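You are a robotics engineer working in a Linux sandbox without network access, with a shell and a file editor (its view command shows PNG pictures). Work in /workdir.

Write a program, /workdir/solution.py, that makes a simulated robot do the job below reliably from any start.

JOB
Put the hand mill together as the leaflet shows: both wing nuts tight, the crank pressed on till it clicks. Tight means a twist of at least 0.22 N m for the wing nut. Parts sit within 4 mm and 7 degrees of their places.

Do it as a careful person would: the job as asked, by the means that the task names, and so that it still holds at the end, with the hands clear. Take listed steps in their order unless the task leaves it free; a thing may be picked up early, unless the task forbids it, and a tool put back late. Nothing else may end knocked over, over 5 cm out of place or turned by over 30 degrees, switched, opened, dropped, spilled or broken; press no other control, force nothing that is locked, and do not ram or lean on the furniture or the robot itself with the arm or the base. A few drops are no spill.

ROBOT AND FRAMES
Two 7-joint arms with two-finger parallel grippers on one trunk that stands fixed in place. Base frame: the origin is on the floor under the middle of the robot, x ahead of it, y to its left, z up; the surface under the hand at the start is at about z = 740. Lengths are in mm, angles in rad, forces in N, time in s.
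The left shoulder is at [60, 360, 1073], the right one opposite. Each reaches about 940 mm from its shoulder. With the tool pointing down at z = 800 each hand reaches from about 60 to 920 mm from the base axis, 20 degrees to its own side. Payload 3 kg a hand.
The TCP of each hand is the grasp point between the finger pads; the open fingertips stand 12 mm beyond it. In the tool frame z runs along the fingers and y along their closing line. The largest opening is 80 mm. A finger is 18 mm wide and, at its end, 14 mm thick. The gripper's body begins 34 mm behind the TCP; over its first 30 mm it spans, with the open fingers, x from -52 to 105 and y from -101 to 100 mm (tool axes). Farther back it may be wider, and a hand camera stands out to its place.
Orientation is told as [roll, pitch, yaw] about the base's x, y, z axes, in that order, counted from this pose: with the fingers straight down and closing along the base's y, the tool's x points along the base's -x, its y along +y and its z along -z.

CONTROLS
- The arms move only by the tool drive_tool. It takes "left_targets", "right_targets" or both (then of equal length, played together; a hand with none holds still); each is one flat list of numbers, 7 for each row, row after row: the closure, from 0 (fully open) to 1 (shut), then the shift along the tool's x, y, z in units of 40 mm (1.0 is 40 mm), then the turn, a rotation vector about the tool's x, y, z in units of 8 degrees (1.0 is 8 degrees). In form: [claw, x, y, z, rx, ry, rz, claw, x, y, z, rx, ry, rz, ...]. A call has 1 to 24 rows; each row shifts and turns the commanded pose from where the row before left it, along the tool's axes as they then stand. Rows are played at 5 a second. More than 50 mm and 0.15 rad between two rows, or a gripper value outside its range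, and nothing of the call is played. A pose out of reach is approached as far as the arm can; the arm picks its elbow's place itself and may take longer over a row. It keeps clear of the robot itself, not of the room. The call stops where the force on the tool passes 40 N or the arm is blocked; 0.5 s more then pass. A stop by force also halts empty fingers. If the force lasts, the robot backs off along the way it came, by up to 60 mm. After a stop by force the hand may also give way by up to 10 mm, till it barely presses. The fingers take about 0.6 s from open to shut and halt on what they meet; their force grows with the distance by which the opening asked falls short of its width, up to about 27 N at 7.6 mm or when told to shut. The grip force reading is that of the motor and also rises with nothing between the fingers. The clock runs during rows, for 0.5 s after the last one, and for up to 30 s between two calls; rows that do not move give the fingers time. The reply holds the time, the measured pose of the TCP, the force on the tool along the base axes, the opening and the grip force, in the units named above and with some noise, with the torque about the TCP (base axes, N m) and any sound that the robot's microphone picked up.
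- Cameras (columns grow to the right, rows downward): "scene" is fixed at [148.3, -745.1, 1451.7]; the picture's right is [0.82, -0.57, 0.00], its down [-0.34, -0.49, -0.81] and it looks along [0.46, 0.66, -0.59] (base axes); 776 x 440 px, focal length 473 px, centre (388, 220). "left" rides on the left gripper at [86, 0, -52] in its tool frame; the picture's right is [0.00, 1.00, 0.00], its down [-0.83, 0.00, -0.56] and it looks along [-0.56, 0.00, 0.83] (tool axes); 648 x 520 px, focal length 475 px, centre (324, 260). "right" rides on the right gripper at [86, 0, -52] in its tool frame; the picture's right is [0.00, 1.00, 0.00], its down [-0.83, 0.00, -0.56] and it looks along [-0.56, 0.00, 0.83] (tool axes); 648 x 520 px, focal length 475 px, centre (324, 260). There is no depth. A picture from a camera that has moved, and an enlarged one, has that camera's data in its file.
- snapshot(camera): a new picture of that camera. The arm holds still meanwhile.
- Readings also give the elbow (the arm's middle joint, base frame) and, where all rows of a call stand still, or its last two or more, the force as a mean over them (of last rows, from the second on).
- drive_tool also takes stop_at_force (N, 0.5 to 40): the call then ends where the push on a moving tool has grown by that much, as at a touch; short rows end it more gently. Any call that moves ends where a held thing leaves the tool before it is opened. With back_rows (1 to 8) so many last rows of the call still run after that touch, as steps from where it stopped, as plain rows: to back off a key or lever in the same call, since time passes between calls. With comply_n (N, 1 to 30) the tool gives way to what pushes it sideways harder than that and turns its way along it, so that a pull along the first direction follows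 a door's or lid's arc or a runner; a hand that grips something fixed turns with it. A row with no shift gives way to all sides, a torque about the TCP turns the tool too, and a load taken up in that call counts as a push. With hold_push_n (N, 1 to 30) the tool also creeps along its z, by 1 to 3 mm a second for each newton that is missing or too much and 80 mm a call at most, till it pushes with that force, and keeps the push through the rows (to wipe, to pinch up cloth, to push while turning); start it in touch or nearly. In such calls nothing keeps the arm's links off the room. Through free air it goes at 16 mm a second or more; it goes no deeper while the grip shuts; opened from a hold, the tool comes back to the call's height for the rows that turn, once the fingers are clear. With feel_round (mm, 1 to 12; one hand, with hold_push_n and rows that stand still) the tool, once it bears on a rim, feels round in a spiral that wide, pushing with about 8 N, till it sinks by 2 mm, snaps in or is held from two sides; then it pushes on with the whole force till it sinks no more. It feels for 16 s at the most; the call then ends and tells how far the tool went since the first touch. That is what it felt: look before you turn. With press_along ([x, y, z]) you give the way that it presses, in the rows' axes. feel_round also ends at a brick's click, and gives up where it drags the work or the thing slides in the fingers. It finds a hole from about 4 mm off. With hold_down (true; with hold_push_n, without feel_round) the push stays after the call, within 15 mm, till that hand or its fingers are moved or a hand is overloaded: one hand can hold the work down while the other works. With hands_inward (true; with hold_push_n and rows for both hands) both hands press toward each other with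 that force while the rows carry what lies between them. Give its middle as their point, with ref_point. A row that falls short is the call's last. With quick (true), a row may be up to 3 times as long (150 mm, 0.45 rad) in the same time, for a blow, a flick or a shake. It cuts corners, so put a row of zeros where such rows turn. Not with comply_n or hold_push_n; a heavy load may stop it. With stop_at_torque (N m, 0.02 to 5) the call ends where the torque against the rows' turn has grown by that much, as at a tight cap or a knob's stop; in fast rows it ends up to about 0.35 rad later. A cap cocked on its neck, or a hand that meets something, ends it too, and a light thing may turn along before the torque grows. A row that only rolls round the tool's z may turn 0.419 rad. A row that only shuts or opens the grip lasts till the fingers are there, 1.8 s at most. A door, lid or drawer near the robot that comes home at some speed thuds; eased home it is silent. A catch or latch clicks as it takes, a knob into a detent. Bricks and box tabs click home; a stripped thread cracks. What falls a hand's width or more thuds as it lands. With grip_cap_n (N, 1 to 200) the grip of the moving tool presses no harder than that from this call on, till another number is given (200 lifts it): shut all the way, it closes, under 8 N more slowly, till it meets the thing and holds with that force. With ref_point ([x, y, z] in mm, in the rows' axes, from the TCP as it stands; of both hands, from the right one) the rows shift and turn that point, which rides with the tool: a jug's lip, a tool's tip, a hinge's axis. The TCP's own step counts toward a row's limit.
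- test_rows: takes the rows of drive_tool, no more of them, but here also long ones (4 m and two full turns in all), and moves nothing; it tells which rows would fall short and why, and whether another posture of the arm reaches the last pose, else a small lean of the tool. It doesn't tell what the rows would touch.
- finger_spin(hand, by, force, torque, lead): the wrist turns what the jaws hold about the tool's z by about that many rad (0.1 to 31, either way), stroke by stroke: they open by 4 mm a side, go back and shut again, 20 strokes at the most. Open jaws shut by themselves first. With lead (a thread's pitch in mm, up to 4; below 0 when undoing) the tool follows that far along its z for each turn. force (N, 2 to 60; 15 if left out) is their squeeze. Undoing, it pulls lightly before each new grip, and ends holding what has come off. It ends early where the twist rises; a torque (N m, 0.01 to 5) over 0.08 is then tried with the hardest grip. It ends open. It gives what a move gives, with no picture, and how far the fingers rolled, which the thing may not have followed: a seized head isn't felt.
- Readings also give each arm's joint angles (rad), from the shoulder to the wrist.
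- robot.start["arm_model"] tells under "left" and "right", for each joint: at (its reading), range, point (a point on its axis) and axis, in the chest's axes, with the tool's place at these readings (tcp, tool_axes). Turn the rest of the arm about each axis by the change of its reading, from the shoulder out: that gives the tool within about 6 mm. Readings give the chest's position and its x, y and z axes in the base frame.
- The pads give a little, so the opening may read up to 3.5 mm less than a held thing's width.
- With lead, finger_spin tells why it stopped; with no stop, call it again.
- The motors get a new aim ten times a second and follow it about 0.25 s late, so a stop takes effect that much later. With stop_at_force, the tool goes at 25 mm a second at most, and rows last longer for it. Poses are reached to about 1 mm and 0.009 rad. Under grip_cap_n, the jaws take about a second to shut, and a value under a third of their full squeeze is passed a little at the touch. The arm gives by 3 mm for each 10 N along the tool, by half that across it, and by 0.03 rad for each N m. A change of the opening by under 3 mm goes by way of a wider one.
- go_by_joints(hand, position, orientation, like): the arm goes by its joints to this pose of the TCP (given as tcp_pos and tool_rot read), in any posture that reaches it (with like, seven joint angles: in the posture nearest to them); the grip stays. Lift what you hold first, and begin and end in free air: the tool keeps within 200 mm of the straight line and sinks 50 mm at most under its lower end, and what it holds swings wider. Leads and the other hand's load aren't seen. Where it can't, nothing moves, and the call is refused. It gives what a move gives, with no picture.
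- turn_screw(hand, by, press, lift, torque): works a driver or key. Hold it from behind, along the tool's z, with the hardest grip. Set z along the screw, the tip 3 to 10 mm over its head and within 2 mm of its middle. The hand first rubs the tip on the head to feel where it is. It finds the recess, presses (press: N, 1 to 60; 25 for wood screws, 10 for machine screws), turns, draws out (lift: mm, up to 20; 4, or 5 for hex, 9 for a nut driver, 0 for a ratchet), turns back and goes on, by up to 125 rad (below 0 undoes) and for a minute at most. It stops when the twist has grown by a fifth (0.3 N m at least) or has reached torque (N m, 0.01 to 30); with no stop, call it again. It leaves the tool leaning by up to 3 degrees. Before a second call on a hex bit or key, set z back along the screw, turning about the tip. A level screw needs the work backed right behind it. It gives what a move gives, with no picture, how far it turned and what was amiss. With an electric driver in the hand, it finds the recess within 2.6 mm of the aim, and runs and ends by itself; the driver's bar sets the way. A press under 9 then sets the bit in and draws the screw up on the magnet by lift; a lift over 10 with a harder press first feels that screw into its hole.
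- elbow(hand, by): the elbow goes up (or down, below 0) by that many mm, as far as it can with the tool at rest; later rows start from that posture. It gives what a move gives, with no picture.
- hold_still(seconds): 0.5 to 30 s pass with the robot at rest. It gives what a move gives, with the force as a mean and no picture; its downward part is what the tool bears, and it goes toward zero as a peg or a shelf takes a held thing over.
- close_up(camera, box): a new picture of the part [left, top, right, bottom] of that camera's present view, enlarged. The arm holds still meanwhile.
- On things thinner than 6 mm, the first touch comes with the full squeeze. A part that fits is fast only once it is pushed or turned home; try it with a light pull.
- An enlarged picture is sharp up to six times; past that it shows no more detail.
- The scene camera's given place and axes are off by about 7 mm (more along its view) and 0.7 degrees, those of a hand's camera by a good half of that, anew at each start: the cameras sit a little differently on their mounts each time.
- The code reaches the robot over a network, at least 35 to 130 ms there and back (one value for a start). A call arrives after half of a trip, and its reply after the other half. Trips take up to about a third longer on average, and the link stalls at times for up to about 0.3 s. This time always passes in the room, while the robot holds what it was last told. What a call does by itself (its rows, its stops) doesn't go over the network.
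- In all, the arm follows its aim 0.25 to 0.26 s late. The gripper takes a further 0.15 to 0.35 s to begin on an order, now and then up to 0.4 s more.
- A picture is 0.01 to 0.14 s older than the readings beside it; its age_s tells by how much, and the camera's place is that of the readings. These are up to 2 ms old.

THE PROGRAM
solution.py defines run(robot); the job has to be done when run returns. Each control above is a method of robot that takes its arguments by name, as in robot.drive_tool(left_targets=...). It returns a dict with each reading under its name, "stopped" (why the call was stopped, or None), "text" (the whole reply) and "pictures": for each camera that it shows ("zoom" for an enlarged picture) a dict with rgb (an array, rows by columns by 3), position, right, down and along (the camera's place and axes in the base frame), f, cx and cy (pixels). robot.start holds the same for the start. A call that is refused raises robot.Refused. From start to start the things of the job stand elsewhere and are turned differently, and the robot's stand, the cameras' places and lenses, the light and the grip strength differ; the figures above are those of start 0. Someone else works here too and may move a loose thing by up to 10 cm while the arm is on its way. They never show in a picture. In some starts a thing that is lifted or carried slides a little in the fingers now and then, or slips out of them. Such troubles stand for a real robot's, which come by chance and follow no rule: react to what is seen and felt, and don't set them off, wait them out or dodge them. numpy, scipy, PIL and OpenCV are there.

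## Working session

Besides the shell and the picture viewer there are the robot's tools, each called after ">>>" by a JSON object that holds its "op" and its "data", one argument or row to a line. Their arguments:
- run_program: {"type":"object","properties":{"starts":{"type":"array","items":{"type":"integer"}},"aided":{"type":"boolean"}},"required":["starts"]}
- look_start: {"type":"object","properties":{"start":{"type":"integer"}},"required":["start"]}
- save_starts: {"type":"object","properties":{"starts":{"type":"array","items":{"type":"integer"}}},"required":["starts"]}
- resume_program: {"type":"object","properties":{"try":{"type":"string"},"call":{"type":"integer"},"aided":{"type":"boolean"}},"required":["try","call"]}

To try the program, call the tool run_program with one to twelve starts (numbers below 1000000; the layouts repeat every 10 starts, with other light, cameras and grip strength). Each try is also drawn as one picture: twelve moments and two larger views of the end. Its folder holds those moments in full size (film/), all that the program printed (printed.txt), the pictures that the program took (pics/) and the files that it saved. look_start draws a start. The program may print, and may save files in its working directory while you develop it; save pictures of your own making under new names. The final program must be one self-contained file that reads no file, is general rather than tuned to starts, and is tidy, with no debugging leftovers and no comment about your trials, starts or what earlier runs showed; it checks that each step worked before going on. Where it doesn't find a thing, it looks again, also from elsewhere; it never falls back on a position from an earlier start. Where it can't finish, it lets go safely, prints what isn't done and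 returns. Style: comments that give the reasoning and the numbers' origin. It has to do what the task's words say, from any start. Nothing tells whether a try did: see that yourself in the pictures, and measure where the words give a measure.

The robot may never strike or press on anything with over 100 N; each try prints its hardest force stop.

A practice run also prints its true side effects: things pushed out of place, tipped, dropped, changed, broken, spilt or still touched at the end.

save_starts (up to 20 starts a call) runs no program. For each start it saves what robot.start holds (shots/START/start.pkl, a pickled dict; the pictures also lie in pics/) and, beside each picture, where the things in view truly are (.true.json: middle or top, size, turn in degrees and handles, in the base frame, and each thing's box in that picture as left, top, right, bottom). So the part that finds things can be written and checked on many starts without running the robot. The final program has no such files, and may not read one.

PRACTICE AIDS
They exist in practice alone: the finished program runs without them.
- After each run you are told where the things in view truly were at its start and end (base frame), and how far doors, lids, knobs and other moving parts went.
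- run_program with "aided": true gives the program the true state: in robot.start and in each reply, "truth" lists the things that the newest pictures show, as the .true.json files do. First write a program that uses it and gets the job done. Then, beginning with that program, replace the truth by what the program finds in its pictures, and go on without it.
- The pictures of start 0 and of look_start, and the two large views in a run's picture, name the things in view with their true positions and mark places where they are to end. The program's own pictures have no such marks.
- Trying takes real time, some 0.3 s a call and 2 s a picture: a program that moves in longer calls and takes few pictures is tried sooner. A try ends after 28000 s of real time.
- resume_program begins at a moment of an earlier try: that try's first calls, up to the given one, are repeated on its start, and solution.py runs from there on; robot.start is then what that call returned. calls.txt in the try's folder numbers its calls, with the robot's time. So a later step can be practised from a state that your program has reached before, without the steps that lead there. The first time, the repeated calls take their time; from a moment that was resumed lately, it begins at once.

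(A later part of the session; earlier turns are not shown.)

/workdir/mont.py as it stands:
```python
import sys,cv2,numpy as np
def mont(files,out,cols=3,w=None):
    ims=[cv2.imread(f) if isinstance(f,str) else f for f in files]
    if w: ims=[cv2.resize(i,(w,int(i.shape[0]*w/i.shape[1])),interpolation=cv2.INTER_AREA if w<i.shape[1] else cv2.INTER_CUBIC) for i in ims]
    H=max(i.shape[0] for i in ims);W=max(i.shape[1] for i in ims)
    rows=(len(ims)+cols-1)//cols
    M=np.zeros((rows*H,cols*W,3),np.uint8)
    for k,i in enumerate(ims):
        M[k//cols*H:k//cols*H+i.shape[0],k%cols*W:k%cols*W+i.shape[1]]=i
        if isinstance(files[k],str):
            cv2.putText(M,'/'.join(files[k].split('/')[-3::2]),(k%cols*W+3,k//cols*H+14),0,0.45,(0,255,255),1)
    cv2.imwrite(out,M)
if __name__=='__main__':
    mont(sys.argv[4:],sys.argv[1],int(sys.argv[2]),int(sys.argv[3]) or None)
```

>>> {"op": "run_program", "data": {
  "starts": [112,113,114,115,116,117,118,119,120,121,122,123]
}}

```text
start 112: the program ran to its end; ended at 1201 s after 875 calls; force stops 0; side effects: none; picture: runs/045_start112/film.png
truly, at the start (base frame, mm): mill auger middle [611.0, 302.0, 758.0], turned -32.0 degrees; eared grinding plate middle [910.0, 278.0, 787.0], turned 0.0 degrees; hubbed grinding plate middle [910.0, 353.0, 786.0], turned 121.0 degrees; mill bridge middle [746.0, 64.0, 750.0], turned 96.0 degrees; mill hopper middle [809.0, -251.0, 782.0], turned 15.0 degrees; wing nut middle [717.0, 133.0, 751.0], turned 10.0 degrees; wing nut middle [593.0, 109.0, 751.0], turned -99.0 degrees; mill crank middle [589.0, -306.0, 752.0], turned 177.0 degrees
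truly, at the end (base frame, mm): mill auger middle [650.0, -78.0, 879.0], turned 0.0 degrees; eared grinding plate middle [650.0, -27.0, 879.0], turned -173.0 degrees; hubbed grinding plate middle [650.0, -9.0, 878.0], turned 0.0 degrees; mill bridge middle [651.0, -2.0, 879.0], turned 177.0 degrees; mill hopper middle [650.0, -78.0, 950.0], turned 11.0 degrees; wing nut middle [710.0, 26.0, 880.0], turned 0.0 degrees; wing nut middle [590.0, 26.0, 880.0], turned 0.0 degrees; mill crank middle [650.0, -185.0, 832.0], turned 169.0 degrees
Done: the mill is put together.

start 113: the program ran to its end; ended at 1162 s after 817 calls; force stops 0; side effects: none; picture: runs/045_start113/film.png
truly, at the start (base frame, mm): mill auger middle [570.0, 293.0, 758.0], turned -6.0 degrees; eared grinding plate middle [910.0, 278.0, 787.0], turned 0.0 degrees; hubbed grinding plate middle [910.0, 353.0, 786.0], turned 121.0 degrees; mill bridge middle [745.0, 165.0, 750.0], turned 80.0 degrees; mill hopper middle [735.0, -197.0, 782.0], turned 38.0 degrees; wing nut middle [680.0, 86.0, 751.0], turned 167.0 degrees; wing nut middle [794.0, 376.0, 751.0], turned 69.0 degrees; mill crank middle [694.0, -396.0, 752.0], turned 162.0 degrees
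truly, at the end (base frame, mm): eared grinding plate middle [650.0, -27.0, 879.0], turned -178.0 degrees; hubbed grinding plate middle [650.0, -8.0, 878.0], turned 0.0 degrees; mill bridge middle [650.0, -2.0, 879.0], turned 179.0 degrees; mill hopper middle [650.0, -78.0, 949.0], turned 32.0 degrees; wing nut middle [590.0, 26.0, 880.0], turned 0.0 degrees; wing nut middle [710.0, 26.0, 880.0], turned 0.0 degrees; mill crank middle [638.0, -185.0, 834.0], turned 1.0 degrees
Done: the mill is put together.

start 114: the program ran to its end; ended at 3518 s after 2247 calls; force stops 0; side effects: none; picture: runs/045_start114/film.png
truly, at the start (base frame, mm): mill auger middle [609.0, 233.0, 758.0], turned 0.0 degrees; eared grinding plate middle [910.0, 178.0, 787.0], turned 0.0 degrees; hubbed grinding plate middle [910.0, 253.0, 786.0], turned 121.0 degrees; mill bridge middle [629.0, -1.0, 750.0], turned 81.0 degrees; mill hopper middle [653.0, -335.0, 782.0], turned 161.0 degrees; wing nut middle [658.0, 82.0, 751.0], turned -88.0 degrees; wing nut middle [739.0, 298.0, 751.0], turned 163.0 degrees; mill crank middle [668.0, -486.0, 752.0], turned -177.0 degrees
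truly, at the end (base frame, mm): eared grinding plate middle [650.0, -127.0, 879.0], turned -178.0 degrees; hubbed grinding plate middle [650.0, -109.0, 878.0], turned 0.0 degrees; mill bridge middle [650.0, -102.0, 879.0], turned 179.0 degrees; mill hopper middle [625.0, -509.0, 782.0], turned 162.0 degrees; wing nut middle [590.0, -74.0, 880.0], turned -180.0 degrees; mill crank middle [650.0, -286.0, 833.0], turned 49.0 degrees
not to be seen.
Trying again: the hopper is not to be seen.
Trying again: the hopper is not to be seen.
Trying again: the hopper is not to be seen.
Trying again: the hopper is not to be seen.
Trying again: the hopper is not to be seen.
Trying again: the hopper is not to be seen.
Trying again: the hopper is not to be seen.
Trying again: the hopper is not to be seen.
Trying again: the hopper is not to be seen.
Trying again: the hopper is not to be seen.
Trying again: the hopper is not to be seen.
Trying again: the hopper is not to be seen.
Stopped: the hopper is not to be seen.
Not done: hopper

start 115: the program ran to its end; ended at 1133 s after 778 calls; force stops 0; side effects: none; picture: runs/045_start115/film.png
truly, at the start (base frame, mm): mill auger middle [583.0, 255.0, 758.0], turned 20.0 degrees; eared grinding plate middle [910.0, 228.0, 787.0], turned 0.0 degrees; hubbed grinding plate middle [910.0, 303.0, 786.0], turned 121.0 degrees; mill bridge middle [708.0, 74.0, 750.0], turned 113.0 degrees; mill hopper middle [786.0, -242.0, 782.0], turned -42.0 degrees; wing nut middle [814.0, 347.0, 751.0], turned 79.0 degrees; wing nut middle [685.0, 336.0, 751.0], turned 153.0 degrees; mill crank middle [606.0, -380.0, 752.0], turned -153.0 degrees
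truly, at the end (base frame, mm): eared grinding plate middle [650.0, -77.0, 879.0], turned -178.0 degrees; hubbed grinding plate middle [650.0, -58.0, 878.0], turned 0.0 degrees; mill bridge middle [650.0, -52.0, 879.0], turned 179.0 degrees; mill hopper middle [650.0, -128.0, 950.0], turned -41.0 degrees; wing nut middle [710.0, -24.0, 880.0], turned 0.0 degrees; wing nut middle [590.0, -24.0, 880.0], turned -180.0 degrees; mill crank middle [649.0, -235.0, 833.0], turned 20.0 degrees
Trying again: the fingers did not get hold of the bridge.
Done: the mill is put together.

start 116: the program ran to its end; ended at 1094 s after 784 calls; force stops 0; side effects: none; picture: runs/045_start116/film.png
truly, at the start (base frame, mm): mill auger middle [610.0, 287.0, 758.0], turned 3.0 degrees; eared grinding plate middle [960.0, 228.0, 787.0], turned 0.0 degrees; hubbed grinding plate middle [960.0, 303.0, 786.0], turned 121.0 degrees; mill bridge middle [740.0, 26.0, 750.0], turned 90.0 degrees; mill hopper middle [796.0, -176.0, 782.0], turned 39.0 degrees; wing nut middle [814.0, 117.0, 751.0], turned 159.0 degrees; wing nut middle [715.0, 265.0, 751.0], turned -33.0 degrees; mill crank middle [740.0, -338.0, 752.0], turned 166.0 degrees
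truly, at the end (base frame, mm): eared grinding plate middle [700.0, -77.0, 879.0], turned -177.0 degrees; hubbed grinding plate middle [699.0, -58.0, 878.0], turned 0.0 degrees; mill bridge middle [701.0, -52.0, 879.0], turned 179.0 degrees; mill hopper middle [700.0, -128.0, 950.0], turned 47.0 degrees; wing nut middle [760.0, -24.0, 880.0], turned 0.0 degrees; wing nut middle [640.0, -24.0, 880.0], turned 0.0 degrees; mill crank middle [700.0, -234.0, 833.0], turned 97.0 degrees
Done: the mill is put together.

start 117: the program ran to its end; ended at 1217 s after 876 calls; force stops 0; side effects: none; picture: runs/045_start117/film.png
truly, at the start (base frame, mm): mill auger middle [596.0, 328.0, 758.0], turned 2.0 degrees; eared grinding plate middle [910.0, 278.0, 787.0], turned 0.0 degrees; hubbed grinding plate middle [910.0, 353.0, 786.0], turned 121.0 degrees; mill bridge middle [731.0, 166.0, 750.0], turned 80.0 degrees; mill hopper middle [745.0, -209.0, 782.0], turned -20.0 degrees; wing nut middle [767.0, 403.0, 751.0], turned -113.0 degrees; wing nut middle [586.0, 60.0, 751.0], turned -116.0 degrees; mill crank middle [693.0, -398.0, 752.0], turned 148.0 degrees
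truly, at the end (base frame, mm): eared grinding plate middle [650.0, -27.0, 879.0], turned -178.0 degrees; hubbed grinding plate middle [649.0, -8.0, 878.0], turned 1.0 degrees; mill bridge middle [650.0, -2.0, 879.0], turned 179.0 degrees; mill hopper middle [650.0, -78.0, 950.0], turned 105.0 degrees; wing nut middle [710.0, 26.0, 880.0], turned -180.0 degrees; wing nut middle [590.0, 26.0, 880.0], turned -180.0 degrees; mill crank middle [641.0, -184.0, 833.0], turned 1.0 degrees
Trying again: the fingers did not get hold of the bridge.
Done: the mill is put together.

start 118: the program ran to its end; ended at 1044 s after 795 calls; force stops 0; side effects: none; picture: runs/045_start118/film.png
truly, at the start (base frame, mm): mill auger middle [678.0, 280.0, 758.0], turned -6.0 degrees; eared grinding plate middle [910.0, 228.0, 787.0], turned 0.0 degrees; hubbed grinding plate middle [910.0, 303.0, 786.0], turned 121.0 degrees; mill bridge middle [622.0, 72.0, 750.0], turned 84.0 degrees; mill hopper middle [813.0, -296.0, 782.0], turned 100.0 degrees; wing nut middle [794.0, 122.0, 751.0], turned 151.0 degrees; wing nut middle [782.0, 301.0, 751.0], turned 12.0 degrees; mill crank middle [631.0, -345.0, 752.0], turned 173.0 degrees
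truly, at the end (base frame, mm): mill auger middle [650.0, -128.0, 879.0], turned 0.0 degrees; eared grinding plate middle [650.0, -77.0, 879.0], turned -179.0 degrees; hubbed grinding plate middle [650.0, -59.0, 878.0], turned 0.0 degrees; mill bridge middle [650.0, -52.0, 879.0], turned 177.0 degrees; mill hopper middle [650.0, -128.0, 950.0], turned 101.0 degrees; wing nut middle [590.0, -24.0, 880.0], turned -180.0 degrees; wing nut middle [710.0, -24.0, 880.0], turned 180.0 degrees; mill crank middle [651.0, -235.0, 832.0], turned 169.0 degrees
Done: the mill is put together.

start 119: the program ran to its end; ended at 1056 s after 777 calls; force stops 0; side effects: none; picture: runs/045_start119/film.png
truly, at the start (base frame, mm): mill auger middle [591.0, 399.0, 758.0], turned 4.0 degrees; eared grinding plate middle [910.0, 378.0, 787.0], turned 0.0 degrees; hubbed grinding plate middle [910.0, 453.0, 786.0], turned 121.0 degrees; mill bridge middle [633.0, 252.0, 750.0], turned 104.0 degrees; mill hopper middle [722.0, -117.0, 782.0], turned -27.0 degrees; wing nut middle [646.0, 119.0, 751.0], turned 12.0 degrees; wing nut middle [820.0, 315.0, 751.0], turned -98.0 degrees; mill crank middle [609.0, -293.0, 752.0], turned 160.0 degrees
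truly, at the end (base frame, mm): mill auger middle [650.0, 21.0, 879.0], turned 0.0 degrees; eared grinding plate middle [650.0, 73.0, 879.0], turned -178.0 degrees; hubbed grinding plate middle [650.0, 92.0, 878.0], turned 0.0 degrees; mill bridge middle [651.0, 98.0, 879.0], turned 178.0 degrees; mill hopper middle [650.0, 22.0, 949.0], turned -36.0 degrees; wing nut middle [590.0, 126.0, 880.0], turned 0.0 degrees; wing nut middle [710.0, 126.0, 880.0], turned -180.0 degrees; mill crank middle [637.0, -86.0, 834.0], turned 0.0 degrees
Done: the mill is put together.

start 120: the program ran to its end; ended at 1142 s after 829 calls; force stops 0; side effects: none; picture: runs/045_start120/film.png
truly, at the start (base frame, mm): mill auger middle [566.0, 243.0, 758.0], turned -13.0 degrees; eared grinding plate middle [910.0, 178.0, 787.0], turned 0.0 degrees; hubbed grinding plate middle [910.0, 253.0, 786.0], turned 121.0 degrees; mill bridge middle [684.0, 26.0, 750.0], turned 73.0 degrees; mill hopper middle [820.0, -364.0, 782.0], turned 80.0 degrees; wing nut middle [842.0, 361.0, 751.0], turned -107.0 degrees; wing nut middle [671.0, 304.0, 751.0], turned -131.0 degrees; mill crank middle [660.0, -440.0, 752.0], turned 153.0 degrees
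truly, at the end (base frame, mm): mill auger middle [650.0, -177.0, 879.0], turned 0.0 degrees; eared grinding plate middle [650.0, -127.0, 879.0], turned -179.0 degrees; hubbed grinding plate middle [649.0, -108.0, 878.0], turned 0.0 degrees; mill bridge middle [650.0, -102.0, 879.0], turned 179.0 degrees; mill hopper middle [650.0, -178.0, 950.0], turned 75.0 degrees; wing nut middle [710.0, -74.0, 880.0], turned -180.0 degrees; wing nut middle [590.0, -74.0, 880.0], turned -180.0 degrees; mill crank middle [650.0, -285.0, 833.0], turned 26.0 degrees
Trying again: the crank slipped out of the fingers.
Done: the mill is put together.

start 121: the program ran to its end; ended at 427 s after 393 calls; force stops 0; side effects: none; picture: runs/045_start121/film.png
truly, at the start (base frame, mm): mill auger middle [680.0, 192.0, 758.0], turned 24.0 degrees; eared grinding plate middle [910.0, 178.0, 787.0], turned 0.0 degrees; hubbed grinding plate middle [910.0, 253.0, 786.0], turned 121.0 degrees; mill bridge middle [648.0, -4.0, 750.0], turned 90.0 degrees; mill hopper middle [775.0, -390.0, 782.0], turned 115.0 degrees; wing nut middle [780.0, 205.0, 751.0], turned -25.0 degrees; wing nut middle [606.0, -60.0, 751.0], turned 26.0 degrees; mill crank middle [596.0, -394.0, 752.0], turned 179.0 degrees
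truly, at the end (base frame, mm): mill auger middle [650.0, -179.0, 879.0], turned 2.0 degrees; eared grinding plate middle [650.0, -126.0, 879.0], turned 87.0 degrees; hubbed grinding plate middle [650.0, -109.0, 878.0], turned 0.0 degrees; mill bridge middle [735.0, -91.0, 750.0], turned 73.0 degrees; mill hopper middle [775.0, -390.0, 782.0], turned 115.0 degrees; wing nut middle [780.0, 205.0, 751.0], turned -25.0 degrees; wing nut middle [610.0, 79.0, 751.0], turned 25.0 degrees; mill crank middle [612.0, -500.0, 752.0], turned 179.0 degrees
es where it cannot be gripped.
Trying again: the bridge lies where it cannot be gripped.
Trying again: the bridge lies where it cannot be gripped.
Trying again: the bridge lies where it cannot be gripped.
Trying again: the bridge lies where it cannot be gripped.
Trying again: the bridge lies where it cannot be gripped.
Trying again: the bridge lies where it cannot be gripped.
Trying again: the bridge lies where it cannot be gripped.
Trying again: the bridge lies where it cannot be gripped.
Stopped: the bridge lies where it cannot be gripped.
Not done: bridge, wing nut, wing nut, crank, hopper

start 122: the program ran to its end; ended at 1143 s after 861 calls; force stops 0; side effects: none; picture: runs/045_start122/film.png
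truly, at the start (base frame, mm): mill auger middle [611.0, 302.0, 758.0], turned -32.0 degrees; eared grinding plate middle [910.0, 278.0, 787.0], turned 0.0 degrees; hubbed grinding plate middle [910.0, 353.0, 786.0], turned 121.0 degrees; mill bridge middle [746.0, 64.0, 750.0], turned 96.0 degrees; mill hopper middle [809.0, -251.0, 782.0], turned 15.0 degrees; wing nut middle [717.0, 133.0, 751.0], turned 10.0 degrees; wing nut middle [593.0, 109.0, 751.0], turned -99.0 degrees; mill crank middle [589.0, -306.0, 752.0], turned 177.0 degrees
truly, at the end (base frame, mm): eared grinding plate middle [650.0, -27.0, 879.0], turned -178.0 degrees; hubbed grinding plate middle [650.0, -7.0, 878.0], turned 0.0 degrees; mill bridge middle [650.0, -2.0, 879.0], turned 179.0 degrees; mill hopper middle [650.0, -78.0, 950.0], turned 14.0 degrees; wing nut middle [710.0, 26.0, 880.0], turned 0.0 degrees; wing nut middle [590.0, 26.0, 880.0], turned 0.0 degrees; mill crank middle [649.0, -186.0, 833.0], turned 12.0 degrees
Done: the mill is put together.

start 123: the program ran to its end; ended at 1194 s after 883 calls; force stops 0; side effects: none; picture: runs/045_start123/film.png
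truly, at the start (base frame, mm): mill auger middle [570.0, 293.0, 758.0], turned -6.0 degrees; eared grinding plate middle [910.0, 278.0, 787.0], turned 0.0 degrees; hubbed grinding plate middle [910.0, 353.0, 786.0], turned 121.0 degrees; mill bridge middle [745.0, 165.0, 750.0], turned 80.0 degrees; mill hopper middle [735.0, -197.0, 782.0], turned 38.0 degrees; wing nut middle [680.0, 86.0, 751.0], turned 167.0 degrees; wing nut middle [794.0, 376.0, 751.0], turned 69.0 degrees; mill crank middle [694.0, -396.0, 752.0], turned 162.0 degrees
truly, at the end (base frame, mm): eared grinding plate middle [650.0, -27.0, 879.0], turned -179.0 degrees; hubbed grinding plate middle [649.0, -8.0, 878.0], turned 0.0 degrees; mill bridge middle [650.0, -2.0, 879.0], turned 179.0 degrees; mill hopper middle [650.0, -78.0, 950.0], turned 44.0 degrees; wing nut middle [590.0, 26.0, 880.0], turned 0.0 degrees; wing nut middle [710.0, 26.0, 880.0], turned 0.0 degrees; mill crank middle [637.0, -185.0, 834.0], turned 1.0 degrees
Done: the mill is put together.
```

```bash
cd /workdir; grep -v "reach:\| touch\|twist\|stroke" runs/045_start114/log.txt | cut -c1-175 | head -150
```

```text
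[   0 #0] saw mill [ 652.1 -158.7  832.3] s1.63  1
[  49 #40] felt 1.0 -> 880.2
[  49 #40] mill [ 649.7 -130.   880.2] [ 1.  -0.6  1. ] e0.82 [array([-1.1, -5.9,  3.7, -4. , -1.6,  2.4]), array([ 2.2,  0.2, -8.3, -2.9,  2.5, -5.8])]
[  73 #59] survey leaflet [ 951 -208  874]; block [ 840 -511  750]; rack [913 211 752]; auger [609 232 758]; eared plate [912 178 788]; hubbed plate [912 252 787]; bridge [630
[  80 #65] saw hopper [ 653.  -335.2  782.9] s1.74  2
[  96 #78] pick hopper True 2.6 0
[  96 #79]  held hopper e0.74 e0.75  slide [1.4 0.2 3.7] [-10.6 -11.1   0.4] rel [   4.  -140.6  161.4] [ -11.9 -102.1    4.3]  [3]
[ 101 #82]  held hopper e0.75 e0.75  slide [ 1.8 -0.5  4.1] [-14.  -15.3  -0. ] rel [ -40.3 -131.5  441.5] [  -6.4 -105.3    6.1]  [4]
[ 109 #87] put down
[ 114 #91] saw auger [608.1 233.8 758.3] s1.57  5
[ 129 #102] pick auger True 36.1 1
[ 137 #109]  held auger e0.78  slide [ 0.1 -1.   0. ] [0.5 1.6 2.5] rel [  3.3 148.1  -1.9] [0.5 0.4 8. ]  [6, 7]
[ 142 #117]  held auger e0.79  slide [-0.1 -0.7 -0. ] [-0.   1.6  1.6] rel [  0.2 141.6  -0.3] [ 1.9  0.3 -1.9]  [8, 9]
[ 154 #124] on auger [31.6  1.1  0.1]
[ 173 #137] pushed auger [0.1 0.  0. ]
[ 173 #139]  inspect auger e0.79  [1.4 0.6 2.2]  [10, 11]
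[ 173 #139] == DONE auger real 201
[ 178 #143] saw eared plate [910.4 178.5 787.2] s1.76  12
[ 192 #155] pick eared plate True 7.1 0
[ 198 #159]  held eared plate e0.83  slide [-0.7 -0.1 -0. ] [ -0.5 -16.    0.6] rel [ 0.  73.2 -0.4] [  3.9 -15.4   9.1]  [13, 14]
[ 201 #164]  held eared plate e0.82  slide [-0.6 -0.2 -0.1] [  0.1 -17.6  -0.4] rel [ 0.  69.5 -0. ] [ 0.6 -1.   2.9]  [15, 16]
[ 207 #170] on eared plate [37.   0.8  2.9]
[ 227 #183] pushed eared plate [0. 0. 0.]
[ 227 #185]  inspect eared plate e0.78  [0.1 1.1 4.6]  [17, 18]
[ 227 #185] == DONE eared plate real 280
[ 234 #189] saw hubbed plate [910.4 252.  786.4] s1.70  19
[ 246 #199] pick hubbed plate True 7.2 0
[ 254 #204]  held hubbed plate e0.86  slide [-1.5 -0.3 -0.8] [-0.8 32.9 -3. ] rel [-2.4 42.9  0.4] [ 2.  32.6 -3.7]  [20, 21]
[ 260 #212]  held hubbed plate e0.85  slide [-1.1  0.1 -0.7] [-2.  24.4  3.4] rel [-0.2 37.5  0.2] [ -4.6 -11.    3. ]  [22, 23]
[ 265 #216] on hubbed plate [18.1  0.1  9.8]
[ 280 #225] pushed hubbed plate [0.1 0.  0. ]
[ 280 #227]  inspect hubbed plate e0.84  [0.1 1.9 2. ]  [24, 25]
[ 280 #227] == DONE hubbed plate real 349
[ 285 #231] saw bridge [628.7  -1.  749.8] s1.40  26
[ 300 #244] pick bridge True 19.5 0
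[ 303 #248]  held bridge e0.82  slide [-0.3  0.   0.5] [-33.6  -3.2  -5. ] rel [-1.3 68.9  0.7] [-30.6  -2.6  -2.2]  [27, 28]
[ 306 #252]  held bridge e0.81  slide [-0.4 -0.3  0.9] [-35.5  -2.9  -4.3] rel [ 0.1 61.9  0.4] [-0.5  0.7 -1. ]  [29, 30]
[ 312 #261]  held bridge e0.83  slide [-0.2  0.2  0.9] [-32.5  -7.4  -3.3] rel [ 0.5 59.3 -0.5] [ 2.4 -3.7 -0.1]  [31, 32]
[ 319 #266] on bridge [7.  0.7 0.5]
[ 334 #277] pushed bridge [0.9 0.  0. ]
[ 334 #279]  inspect bridge e0.77  [-0.   0.5 20.6]  [33, 34]
[ 334 #279] == DONE bridge real 398
[ 343 #284] saw wing nut [659.1  81.5 750.5] s1.67  35
[ 359 #299] pick wing nut True 14.3 0
[ 365 #306]  held wing nut e0.87  slide [ 0.2  0.3 -0.8] [31.5 -6.8 -3.6] rel [ 0.5 33.   0.7] [34.3 -6.1 -6.4]  [36, 37]
[ 371 #314]  held wing nut e0.87  slide [-0.   0.4 -0.7] [29.9 -5.2 -1.9] rel [-0.7 23.7  1. ] [-3.4  1.7 -4.5]  [38, 39]
[ 376 #322]  held wing nut e0.87  slide [-0.   0.1 -0.6] [29.7 -2.1  3.8] rel [-0.  18.6 -0.1] [1.1 2.4 5.2]  [40, 41]
[ 383 #328] on wing nut [6.4 0.3 1.4]
[ 649 #482]  inspect wing nut e0.86  [-0.2  0.3  5.1]  [42, 43]
[ 649 #482] == DONE wing nut real 608
[ 659 #487] saw wing nut [739.8 299.1 750.5] s1.69  44
[ 674 #500] pick wing nut True 14.2 0
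[ 687 #508]  held wing nut e0.87  slide [ 0.6 -0.1 -0.1] [21.7  3.1 11.2] rel [ 1.  30.8 -0.7] [34.1  0.7 17.5]  [45, 46]
[ 690 #512]  held wing nut e0.87  slide [ 0.1 -0.5  0.1] [23.3  4.3 12.8] rel [-0.2 24.1  0.5] [-0.1  0.5  1. ]  [47, 48]
[ 696 #518] on wing nut [6.1 0.9 1. ]
[ 967 #679]  inspect wing nut e0.86  [-0.2  0.5 10.2]  [49, 50]
[ 967 #679] == DONE wing nut real 975
[ 977 #688]  inspect wing nut e0.84  [0.1 0.2 6.3]  [51, 52]
[ 999 #707]  inspect wing nut e0.85  [-0.1  0.3  5.5]  [53, 54]
[ 999 #707] == DONE wing nut real 998
[ 999 #707] pick crank False 79.5 
[1010 #713] saw crank [ 668.2 -485.7  752.4] s1.56  55
[1024 #725] pick crank True 8.8 3
[1024 #726]  held crank e0.82  slide [ 0.2 -0.1  0.2] [-18.2  -2.1  -1.3] rel [  28.8  201.5 -102. ] [ -78.9 3122.2   55.7]  [56]
[1027 #729]  held crank e0.82  slide [ 0.5 -0.2  0.2] [-20.9  -3.4   1.9] rel [ 91.  135.5 -93.2] [ -72.3 3119.1   42.8]  [57]
[1036 #735] put down
[1036 #735] pick crank False 34.8 
[1038 #740] saw crank [ 609.4 -420.7  752.9] s1.55  58
[1054 #752] pick crank True 8.8 3
[1054 #753]  held crank e0.82  slide [-0.6 -0.4  0.1] [-21.9  -7.1   2. ] rel [  90.   136.8 -102.2] [ -79.9 3117.3   63.2]  [59]
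[1056 #756]  held crank e0.80  slide [ 0.1 -0.3  1. ] [-35.6 -12.7   4.6] rel [ 48.7 136.5 -92.7] [ -63.3 3113.9   58. ]  [60]
[1065 #763] put down
[1070 #767] saw crank [ 648.7 -419.7  753. ] s1.57  61
[1088 #782] pick crank True 23.6 1
[1096 #789]  held crank e0.80  slide [-0.3 -0.1 -1.2] [16.6  0.6 -0.3] rel [-1.2 33.9 -0.6] [10.6  2.7 -6.3]  [62, 63]
[1102 #797]  held crank e0.81  slide [-0.3 -0.4 -1. ] [13.6 -0.6  0.4] rel [ 0.5 27.4 -0.1] [-0.5 -1.2  3.1]  [64, 65]
     [1106 #803] STOP None ['heard: snap'] [  0.8 -10.   -0.9] [ 746.2 -297.6  884.8] 23.6
[1108 #803] on crank [-4.8  1.2  5.6]
[1111 #805]    force [ 0.8 -7.3  0.6] [ 746.3 -297.6  884.5] 23.5
[1113 #807]    force [ 0.5 -5.4 -0.8] [ 746.1 -297.7  884.7] 23.5
[1115 #809]    force [-0.1 -2.1  0.8] [ 746.1 -297.8  884.5] 23.5
[1117 #811]    force [-0.8 -1.3  1. ] [ 745.6 -298.8  884.3] 23.5
[1119 #813]    force [0.6 1.9 0.8] [ 744.8 -299.1  884.1] 23.5
[1121 #815]    force [0.3 2.6 0.5] [ 744.8 -300.7  884.2] 23.5
[1123 #817]    force [-0.6  3.7  0.3] [ 744.7 -301.8  884.2] 23.5
[1133 #826]  inspect crank e0.74  [-0.4  0.4  6.7]  [66, 67]
[1133 #826] == DONE crank real 1098
[1143 #830] saw hopper [ 610.  -621.3  782.7] s1.68  68
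[1158 #843] pick hopper True 2.9 0
     [1163 #847] STOP stopped in row 8 (right hand): the held thing left the tool; the commanded pose is now the measured one [] [-1.5  1.3  1.9] [ 569.9 -558.3 1021.4] 0.0
[1166 #847] LOST hopper [ 572.3 -506.7  975.3] []
Trying again: the hopper slipped out of the fingers.
[1180 #857] examine hopper False s1.18 e0.32  [69, 70, 71]
[1196 #866] examine hopper False s1.11  [72]
[1214 #876] examine hopper False s1.08  [73]
[1233 #886] examine hopper False s1.08  [74]
[1248 #895] examine hopper False s1.20 e0.32  [75, 76, 77]
[1264 #904] examine hopper False s1.18 e0.34  [78, 79, 80]
[1271 #907] examine hopper False s0.76  [81]
[1274 #910] examine hopper False s0.00  [82]
[1277 #913] examine hopper False s0.65  [83]
[1280 #916] examine hopper False s0.00  [84]
[1283 #919] examine hopper False s0.60  [85]
[1296 #925] examine hopper False s0.68  [86]
[1300 #928] examine hopper False s0.63  [87]
[1303 #931] examine hopper False s0.68  [88]
[1307 #934] examine hopper False s0.63  [89]
[1310 #937] examine hopper False s0.67  [90]
[1316 #940] examine hopper False s0.86  [91]
[1319 #943] examine hopper False s0.80  [92]
Trying again: the hopper is not to be seen.
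[1339 #959] examine hopper False s1.17 e0.32  [93, 94, 95]
[1357 #968] examine hopper False s1.12  [96]
[1375 #977] examine hopper False s1.10  [97]
[1384 #981] examine hopper False s0.87  [98]
[1404 #991] examine hopper False s1.20 e0.31  [99, 100, 101]
[1422 #1000] examine hopper False s1.15 e0.33  [102, 103, 104]
[1429 #1003] examine hopper False s0.72  [105]
[1432 #1006] examine hopper False s0.00  [106]
[1435 #1009] examine hopper False s0.67  [107]
[1439 #1012] examine hopper False s0.00  [108]
[1443 #1015] examine hopper False s0.65  [109]
[1457 #1021] examine hopper False s0.68  [110]
[1461 #1024] examine hopper False s0.67  [111]
[1464 #1027] examine hopper False s0.65  [112]
[1468 #1030] examine hopper False s0.62  [113]
[1472 #1033] examine hopper False s0.65  [114]
[1476 #1036] examine hopper False s0.77  [115]
[1480 #1039] examine hopper False s1.07  [116]
Trying again: the hopper is not to be seen.
[1498 #1051] examine hopper False s1.21 e0.33  [117, 118, 119]
[1514 #1060] examine hopper False s1.08  [120]
[1532 #1069] examine hopper False s1.08  [121]
[1550 #1079] examine hopper False s1.06  [122]
[1565 #1088] examine hopper False s1.20 e0.31  [123, 124, 125]
[1581 #1097] examine hopper False s1.13  [126]
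[1585 #1100] examine hopper False s0.73  [127]
[1589 #1103] examine hopper False s0.68  [128]
[1592 #1106] examine hopper False s0.65  [129]
[1597 #1109] examine hopper False s0.00  [130]
[1601 #1112] examine hopper False s0.62  [131]
[1614 #1118] examine hopper False s0.70  [132]
[1618 #1121] examine hopper False s0.66  [133]
[1622 #1124] examine hopper False s0.68  [134]
[1625 #1127] examine hopper False s0.63  [135]
[1629 #1130] examine hopper False s0.65  [136]
[1643 #1139] examine hopper False s1.05  [137]
[1649 #1142] examine hopper False s1.05  [138]
Trying again: the hopper is not to be seen.
[1669 #1158] examine hopper False s1.22 e0.34  [139, 140, 141]
```

```bash
cd /workdir; grep -v "twist\|stroke" runs/045_start121/log.txt | cut -c1-175 | head -110
```

```text
[   0 #0] saw mill [ 648.4 -152.4  832.6] s1.56  1
[  45 #38]    touch left left [-0.1 -0.5 -9.8] F [ 0.3 -0.1 -0.5] w 0.1
[  48 #40] felt 1.8 -> 880.1
[  48 #40] mill [ 649.8 -129.7  880.1] [ 1.6 -0.8  3.4] e0.81 [array([-2.4,  2.2,  3.1,  0.1, -2.8,  2.3]), array([-4.3,  3.9, -6.5,  0.7,  2.1,  2. ])]
[  70 #59] survey leaflet [1041 -118  873]; block [ 841 -509  750]; rack [913 211 752]; auger [680 191 758]; eared plate [912 178 787]; hubbed plate [910 253 786]; bridge [649
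[  77 #65] saw wing nut [606.4 -60.4 750.4] s1.71  2
[  93 #80] pick wing nut True 35.5 1
[  93 #81]  held wing nut e0.84  slide [ 1.  -3.2 -0.3] [-1.7 12.2 35.8] rel [  11.8   34.1 -125. ] [ 977.9 1535.4 1541.5]  [3]
[  97 #84]  held wing nut e0.84  slide [ 1.9 -3.3 -0.2] [ 0.  19.1 67.5] rel [  19.1  166.4 -104.2] [ 977.3 1529.4 1546.6]  [4]
[ 105 #89] put down
[ 113 #95] saw crank [ 595.2 -394.2  752.5] s1.51  5
[ 123 #102] pick crank True 9.0 3
[ 123 #103]  held crank e0.83  slide [ 0.5 -0.3  0.3] [-12.  -10.3  -1.2] rel [ 101.4  106.3 -102.2] [  29.9 3120.5   -4.1]  [6]
[ 126 #106]  held crank e0.83  slide [ 0.4 -0.1 -0.1] [-14.2 -11.5   0.7] rel [ 86.6 212.5 -88.4] [  25.  3136.3  -14.5]  [7]
[ 134 #113]    touch right left [-0.5  0.3 -1.5] F [-0.4  1.3  0.2] w 8.6
[ 137 #115] put down
[ 141 #119] saw auger [679.2 192.4 758.2] s1.60  8
[ 154 #128] pick auger True 36.0 1
[ 162 #135]  held auger e0.80  slide [-0.1  0.   0.1] [-3.2 -3.2  5.1] rel [ -1.7 148.9   0.7] [-5.8  0.4  2.5]  [9, 10]
[ 167 #143]  held auger e0.80  slide [ 0.2  0.  -0.1] [-2.2 -3.5  4.9] rel [  0.5 142.5  -0.6] [ 4.2 -4.6  1.9]  [11, 12]
[ 178 #150] on auger [31.6  0.5  3.3]
[ 192 #161]    touch left left [-0.8 -4.7  0.2] F [-0.5  1.6  0.5] w 0.0
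[ 194 #163] pushed auger [0. 0. 0.]
[ 194 #165]  inspect auger e0.78  [1.3 0.4 5.8]  [13, 14]
[ 194 #165] == DONE auger real 233
[ 199 #169] saw eared plate [909.6 178.5 787.4] s1.66  15
[ 217 #183] pick eared plate True 7.1 0
[ 222 #187]  held eared plate e0.82  slide [-0.1  0.8 -1. ] [7.4 6.  9.4] rel [-0.6 75.5 -0.5] [9.6 1.7 5.3]  [16, 17]
[ 226 #194]  held eared plate e0.82  slide [ 0.1  0.8 -0.8] [6.2 5.  8.3] rel [ 0.2 69.   0.4] [-3.  -3.2 -3.6]  [18, 19]
[ 232 #200] on eared plate [35.9  1.1  8.7]
[ 248 #209]    touch left left [-0.4 -4.7  0.1] F [0.1 1.1 0.8] w 44.0
[ 250 #211] pushed eared plate [0. 0. 0.]
[ 250 #213]  inspect eared plate e0.80  [0.  1.1 2.7]  [20, 21]
[ 250 #213] == DONE eared plate real 300
[ 256 #217] saw hubbed plate [909.5 251.4 786.5] s1.69  22
[ 269 #228] pick hubbed plate True 7.1 0
[ 277 #233]  held hubbed plate e0.86  slide [ 0.9 -0.7  0.5] [-4.9 -6.3 -2. ] rel [-2.  43.4  0.9] [ -4.9 -10.5  -9.2]  [23, 24]
[ 282 #241]  held hubbed plate e0.86  slide [ 1.1 -0.3  0.4] [-4.7 -9.1 -1.7] rel [-0.1 37.2 -0.5] [ 2.9 -1.4  1.6]  [25, 26]
[ 288 #247] on hubbed plate [17.1  0.4  4.4]
[ 303 #258] pushed hubbed plate [0. 0. 0.]
[ 303 #260]  inspect hubbed plate e0.83  [-0.1  1.9  4.5]  [27, 28]
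[ 303 #260] == DONE hubbed plate real 360
[ 308 #264] saw bridge [648.1  -4.2 749.9] s1.45  29
[ 328 #279] pick bridge True 19.4 0
     [ 328 #281] STOP None ['heard: thud'] [0.1 0.8 0.1] [589.8 -37.2 885. ] 9.8
[ 330 #283]  held bridge e0.31 e0.31  slide [-0.2  0.1  0.2] [2.  1.4 2.1] rel [ 0.2 69.1  0. ] [4.4 0.2 7.8]  [30, 31]
Trying again: the bridge cannot be made out in the fingers.
     [ 330 #285] STOP stopped in row 1 (left hand): the held thing left the tool; the commanded pose is now the measured one [] [-0.6  0.3  0. ] [589.5 -38.3 885.3] 0.0
[ 333 #285] LOST bridge [649.2 -33.6 880.7] []
Trying again: the bridge slipped out of the fingers.
[ 358 #299] examine bridge True s1.69 e0.70  [646.1 -48.4 749.5] tilt 90  [32, 33, 34]
[ 368 #303] no bridge s0.75 35
[ 368 #303] LOST bridge [646.1 -48.4 749.5] []
[ 383 #313] examine bridge True s1.67 e0.72  [734.1 -91.2 749.7] tilt 90  [36, 37, 38]
[ 383 #313] pick bridge False 79.5 
[ 388 #315] pick bridge False 79.5 
[ 392 #317] pick bridge False 79.3 
Trying again: the bridge lies where it cannot be gripped.
[ 392 #317] pick bridge False 79.5 
[ 393 #319] pick bridge False 79.5 
[ 394 #321] pick bridge False 79.3 
Trying again: the bridge lies where it cannot be gripped.
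[ 396 #325] pick bridge False 79.5 
[ 397 #327] pick bridge False 79.5 
[ 398 #329] pick bridge False 79.3 
Trying again: the bridge lies where it cannot be gripped.
[ 398 #329] pick bridge False 79.5 
[ 398 #331] pick bridge False 79.5 
[ 400 #333] pick bridge False 79.3 
Trying again: the bridge lies where it cannot be gripped.
[ 401 #337] pick bridge False 79.5 
[ 402 #339] pick bridge False 79.5 
[ 403 #341] pick bridge False 79.3 
Trying again: the bridge lies where it cannot be gripped.
[ 403 #341] pick bridge False 79.5 
[ 404 #343] pick bridge False 79.5 
[ 405 #345] pick bridge False 79.3 
Trying again: the bridge lies where it cannot be gripped.
[ 407 #349] pick bridge False 79.5 
[ 408 #351] pick bridge False 79.5 
[ 409 #353] pick bridge False 79.3 
Trying again: the bridge lies where it cannot be gripped.
[ 409 #353] pick bridge False 79.5 
[ 410 #355] pick bridge False 79.5 
[ 410 #357] pick bridge False 79.3 
Trying again: the bridge lies where it cannot be gripped.
[ 412 #361] pick bridge False 79.5 
[ 413 #363] pick bridge False 79.5 
[ 414 #365] pick bridge False 79.3 
Trying again: the bridge lies where it cannot be gripped.
[ 414 #365] pick bridge False 79.5 
[ 415 #367] pick bridge False 79.5 
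[ 416 #369] pick bridge False 79.3 
Trying again: the bridge lies where it cannot be gripped.
[ 418 #373] pick bridge False 79.5 
[ 418 #375] pick bridge False 79.5 
[ 419 #377] pick bridge False 79.3 
Trying again: the bridge lies where it cannot be gripped.
[ 419 #377] pick bridge False 79.5 
[ 420 #379] pick bridge False 79.5 
[ 421 #381] pick bridge False 79.3 
Trying again: the bridge lies where it cannot be gripped.
[ 423 #385] pick bridge False 79.5 
[ 424 #387] pick bridge False 79.5 
[ 425 #389] pick bridge False 79.3 
Stopped: the bridge lies where it cannot be gripped.
Not done: bridge, wing nut, wing nut, crank, hopper
```

```bash
cd /workdir; d=runs/045_start114; python3 mont.py v/m.jpg 3 520 $d/d068* $d/d069* $d/d070* $d/d071* $d/d072* $d/d075*; d=runs/045_start121; python3 mont.py v/m2.jpg 3 520 $d/d030* $d/d031* $d/d032* $d/d036* $d/d037* $d/d038*
```

```text
(no output)
```

View /workdir/v/m.jpg

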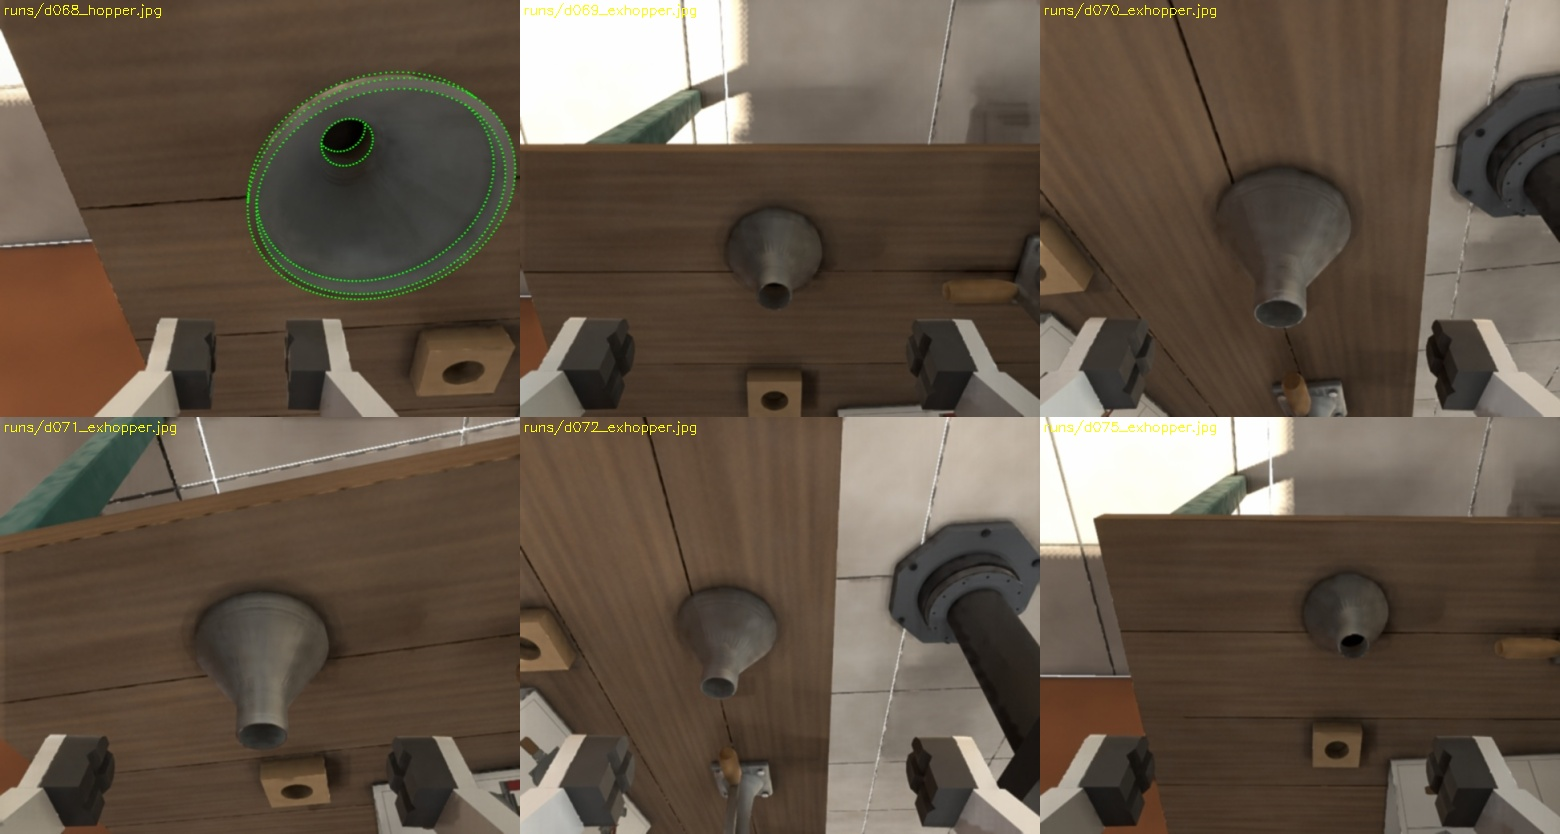

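View /workdir/v/m2.jpg

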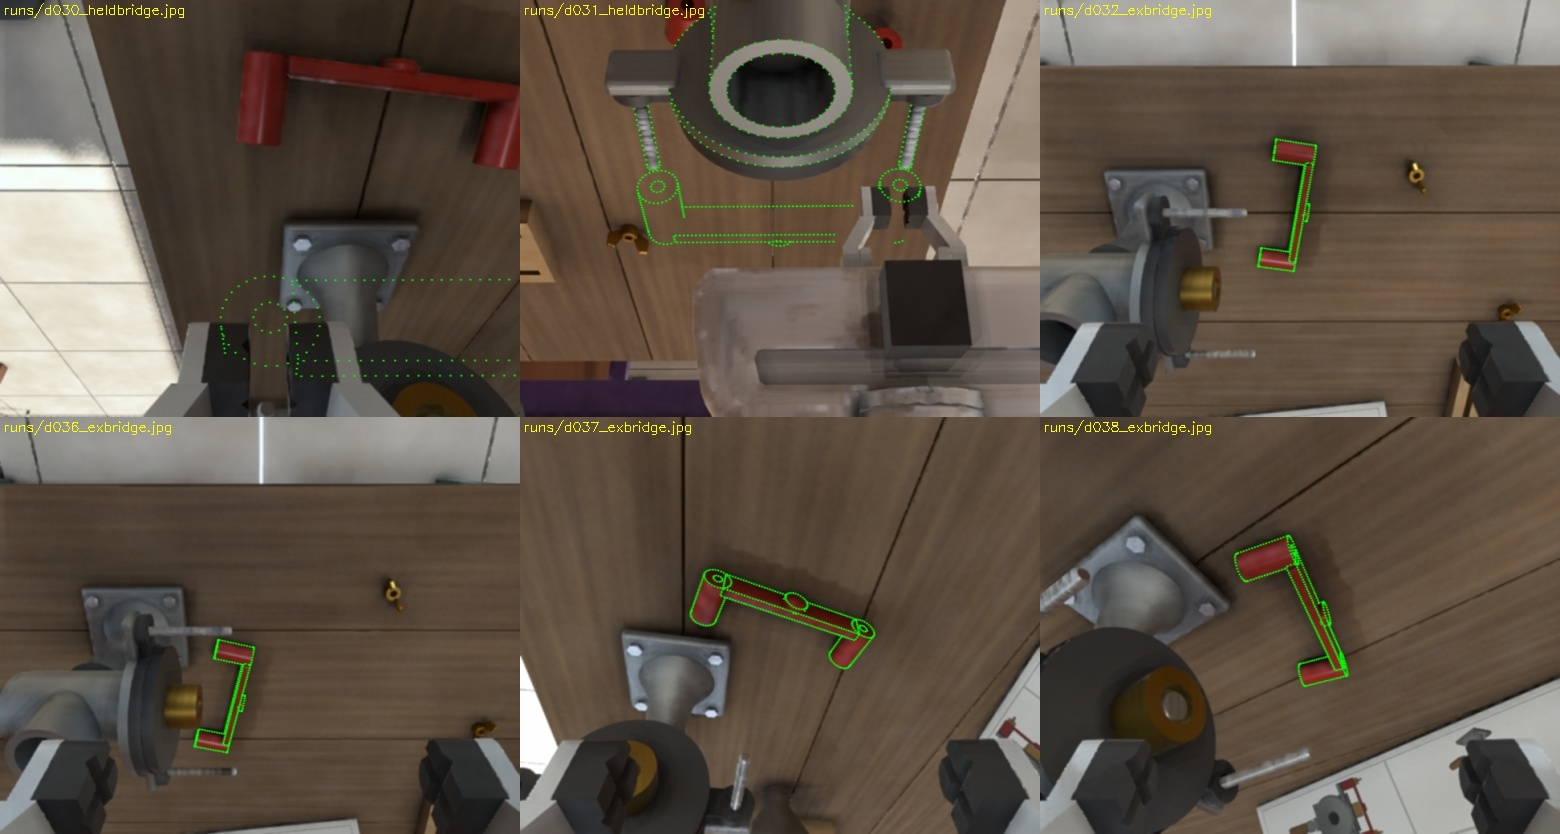

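```bash
cd /workdir; cp -r src src_045; for d in runs/0[23]* runs/04*; do if [ -f $d/log.txt ] && ! grep -q "LET SLIP" $d/log.txt; then echo "$d $(grep -c 'slipped out' $d/log.txt) $(grep -h '^Trying\|^Stopped\|^Done\|^Not done' $d/log.txt | sed 's/Trying again: //; s/the //g; s/ out of fingers//' | uniq -c | tr -s ' ' | tr '\n' ';' | cut -c1-200)"; fi; done
```

```text
runs/024_start0 0  1 Stopped: -21896.163156127666 is not a number from -37.5 to 37.5.; 1 Not done: ['hubbed plate', 'bridge', 'wing nut', 'wing nut', 'crank', 'hopper'];
runs/025_start0 0  1 fingers did not get hold of wing nut.; 1 crank is not caught.; 1 Not done: [];
runs/025_start1 0  1 wing nut lies where it cannot be gripped.; 1 Stopped: wing nut lies where it cannot be gripped.; 1 Not done: ['auger', 'eared plate', 'hubbed plate', 'bridge', 'wing nut', 'wing nut', 'crank', 'hop
runs/025_start4 0  1 fingers did not get hold of bridge.; 1 Stopped: fingers did not get hold of bridge.; 1 Not done: ['bridge', 'wing nut', 'wing nut', 'crank', 'hopper'];
runs/025_start6 0  1 hubbed plate is not to be seen.; 1 Stopped: hubbed plate is not to be seen.; 1 Not done: ['hubbed plate', 'bridge', 'wing nut', 'wing nut', 'crank', 'hopper'];
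runs/027_start30 0  1 fingers did not get hold of wing nut.; 1 Done: mill is put together.;
runs/027_start31 0  1 wing nut is not between fingers.; 4 crank had to be moved first.; 1 fingers did not get hold of crank.; 1 Done: mill is put together.;
runs/027_start32 0  1 wing nut is not between fingers.; 1 Done: mill is put together.;
runs/027_start33 0  2 wing nut is not between fingers.; 1 Done: mill is put together.;
runs/027_start34 0  1 wing nut is not between fingers.; 6 crank had to be moved first.; 1 Stopped: crank had to be moved first.; 1 Not done: crank, hopper;
runs/027_start35 1  2 wing nut is not between fingers.; 1 crank slipped.; 1 Done: mill is put together.;
runs/027_start36 0  1 Done: mill is put together.;
runs/027_start37 0  4 wing nut is not between fingers.; 1 Done: mill is put together.;
runs/027_start38 0  2 wing nut is not between fingers.; 1 Done: mill is put together.;
runs/027_start39 2  2 wing nut slipped.; 1 wing nut is not to be seen.; 4 wing nut lies where it cannot be gripped.; 1 Stopped: wing nut lies where it cannot be gripped.; 1 Not done: wing nut, wing nut, crank, hopper;
runs/028_start40 0 
runs/028_start41 0 
runs/028_start42 0 
runs/028_start43 0 
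runs/028_start44 0 
runs/028_start45 0 
runs/028_start46 0 
runs/028_start47 0 
runs/028_start48 0 
runs/028_start49 0 
runs/028_start50 0 
runs/028_start51 0 
runs/029_start59 0  6 wing nut lies where it cannot be gripped.; 1 Stopped: wing nut lies where it cannot be gripped.; 1 Not done: auger, eared plate, hubbed plate, bridge, wing nut, wing nut, crank, hopper;
runs/033_start100 0  1 Done: mill is put together.;
runs/033_start101 0  6 there is no place to put wing nut down.; 1 Stopped: there is no place to put wing nut down.; 1 Not done: auger, eared plate, hubbed plate, bridge, wing nut, wing nut, crank, hopper;
runs/033_start102 0  1 crank did not click.; 1 Done: mill is put together.;
runs/033_start103 0  1 fingers did not get hold of wing nut.; 2 wing nut keeps being elsewhere.; 1 Done: mill is put together.;
runs/033_start104 1  1 wing nut slipped.; 5 wing nut lies where it cannot be gripped.; 1 Stopped: wing nut lies where it cannot be gripped.; 1 Not done: wing nut, crank, hopper;
runs/033_start105 0  1 crank did not click.; 1 Done: mill is put together.;
runs/033_start106 1  1 fingers did not get hold of bridge.; 1 wing nut slipped.; 1 wing nut had to be moved first.; 1 Done: mill is put together.;
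runs/033_start107 0  1 fingers did not get hold of wing nut.; 1 Done: mill is put together.;
runs/033_start108 0  1 fingers did not get hold of wing nut.; 1 wing nut had to be moved first.; 1 Done: mill is put together.;
runs/033_start109 0  1 fingers did not get hold of wing nut.; 5 wing nut lies where it cannot be gripped.; 1 Stopped: wing nut lies where it cannot be gripped.; 1 Not done: auger, eared plate, hubbed plate, bridge, wing 
runs/033_start110 2  1 wing nut slipped.; 1 fingers did not get hold of wing nut.; 1 wing nut does not go on.; 1 wing nut slipped.; 2 wing nut is not between fingers.; 1 Stopped: wing nut is not between fingers.; 1 Not d
runs/033_start111 0  6 there is no place to put wing nut down.; 1 Stopped: there is no place to put wing nut down.; 1 Not done: auger, eared plate, hubbed plate, bridge, wing nut, wing nut, crank, hopper;
runs/036_start0 0 
runs/045_start112 0  1 Done: mill is put together.;
runs/045_start113 0  1 Done: mill is put together.;
runs/045_start114 1  1 hopper slipped.; 13 hopper is not to be seen.; 1 Stopped: hopper is not to be seen.; 1 Not done: hopper;
runs/045_start115 0  1 fingers did not get hold of bridge.; 1 Done: mill is put together.;
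runs/045_start116 0  1 Done: mill is put together.;
runs/045_start117 0  1 fingers did not get hold of bridge.; 1 Done: mill is put together.;
runs/045_start118 0  1 Done: mill is put together.;
runs/045_start119 0  1 Done: mill is put together.;
runs/045_start120 1  1 crank slipped.; 1 Done: mill is put together.;
runs/045_start121 1  1 bridge cannot be made out in fingers.; 1 bridge slipped.; 12 bridge lies where it cannot be gripped.; 1 Stopped: bridge lies where it cannot be gripped.; 1 Not done: bridge, wing nut, wing nut, cra
runs/045_start122 0  1 Done: mill is put together.;
runs/045_start123 0  1 Done: mill is put together.;
```

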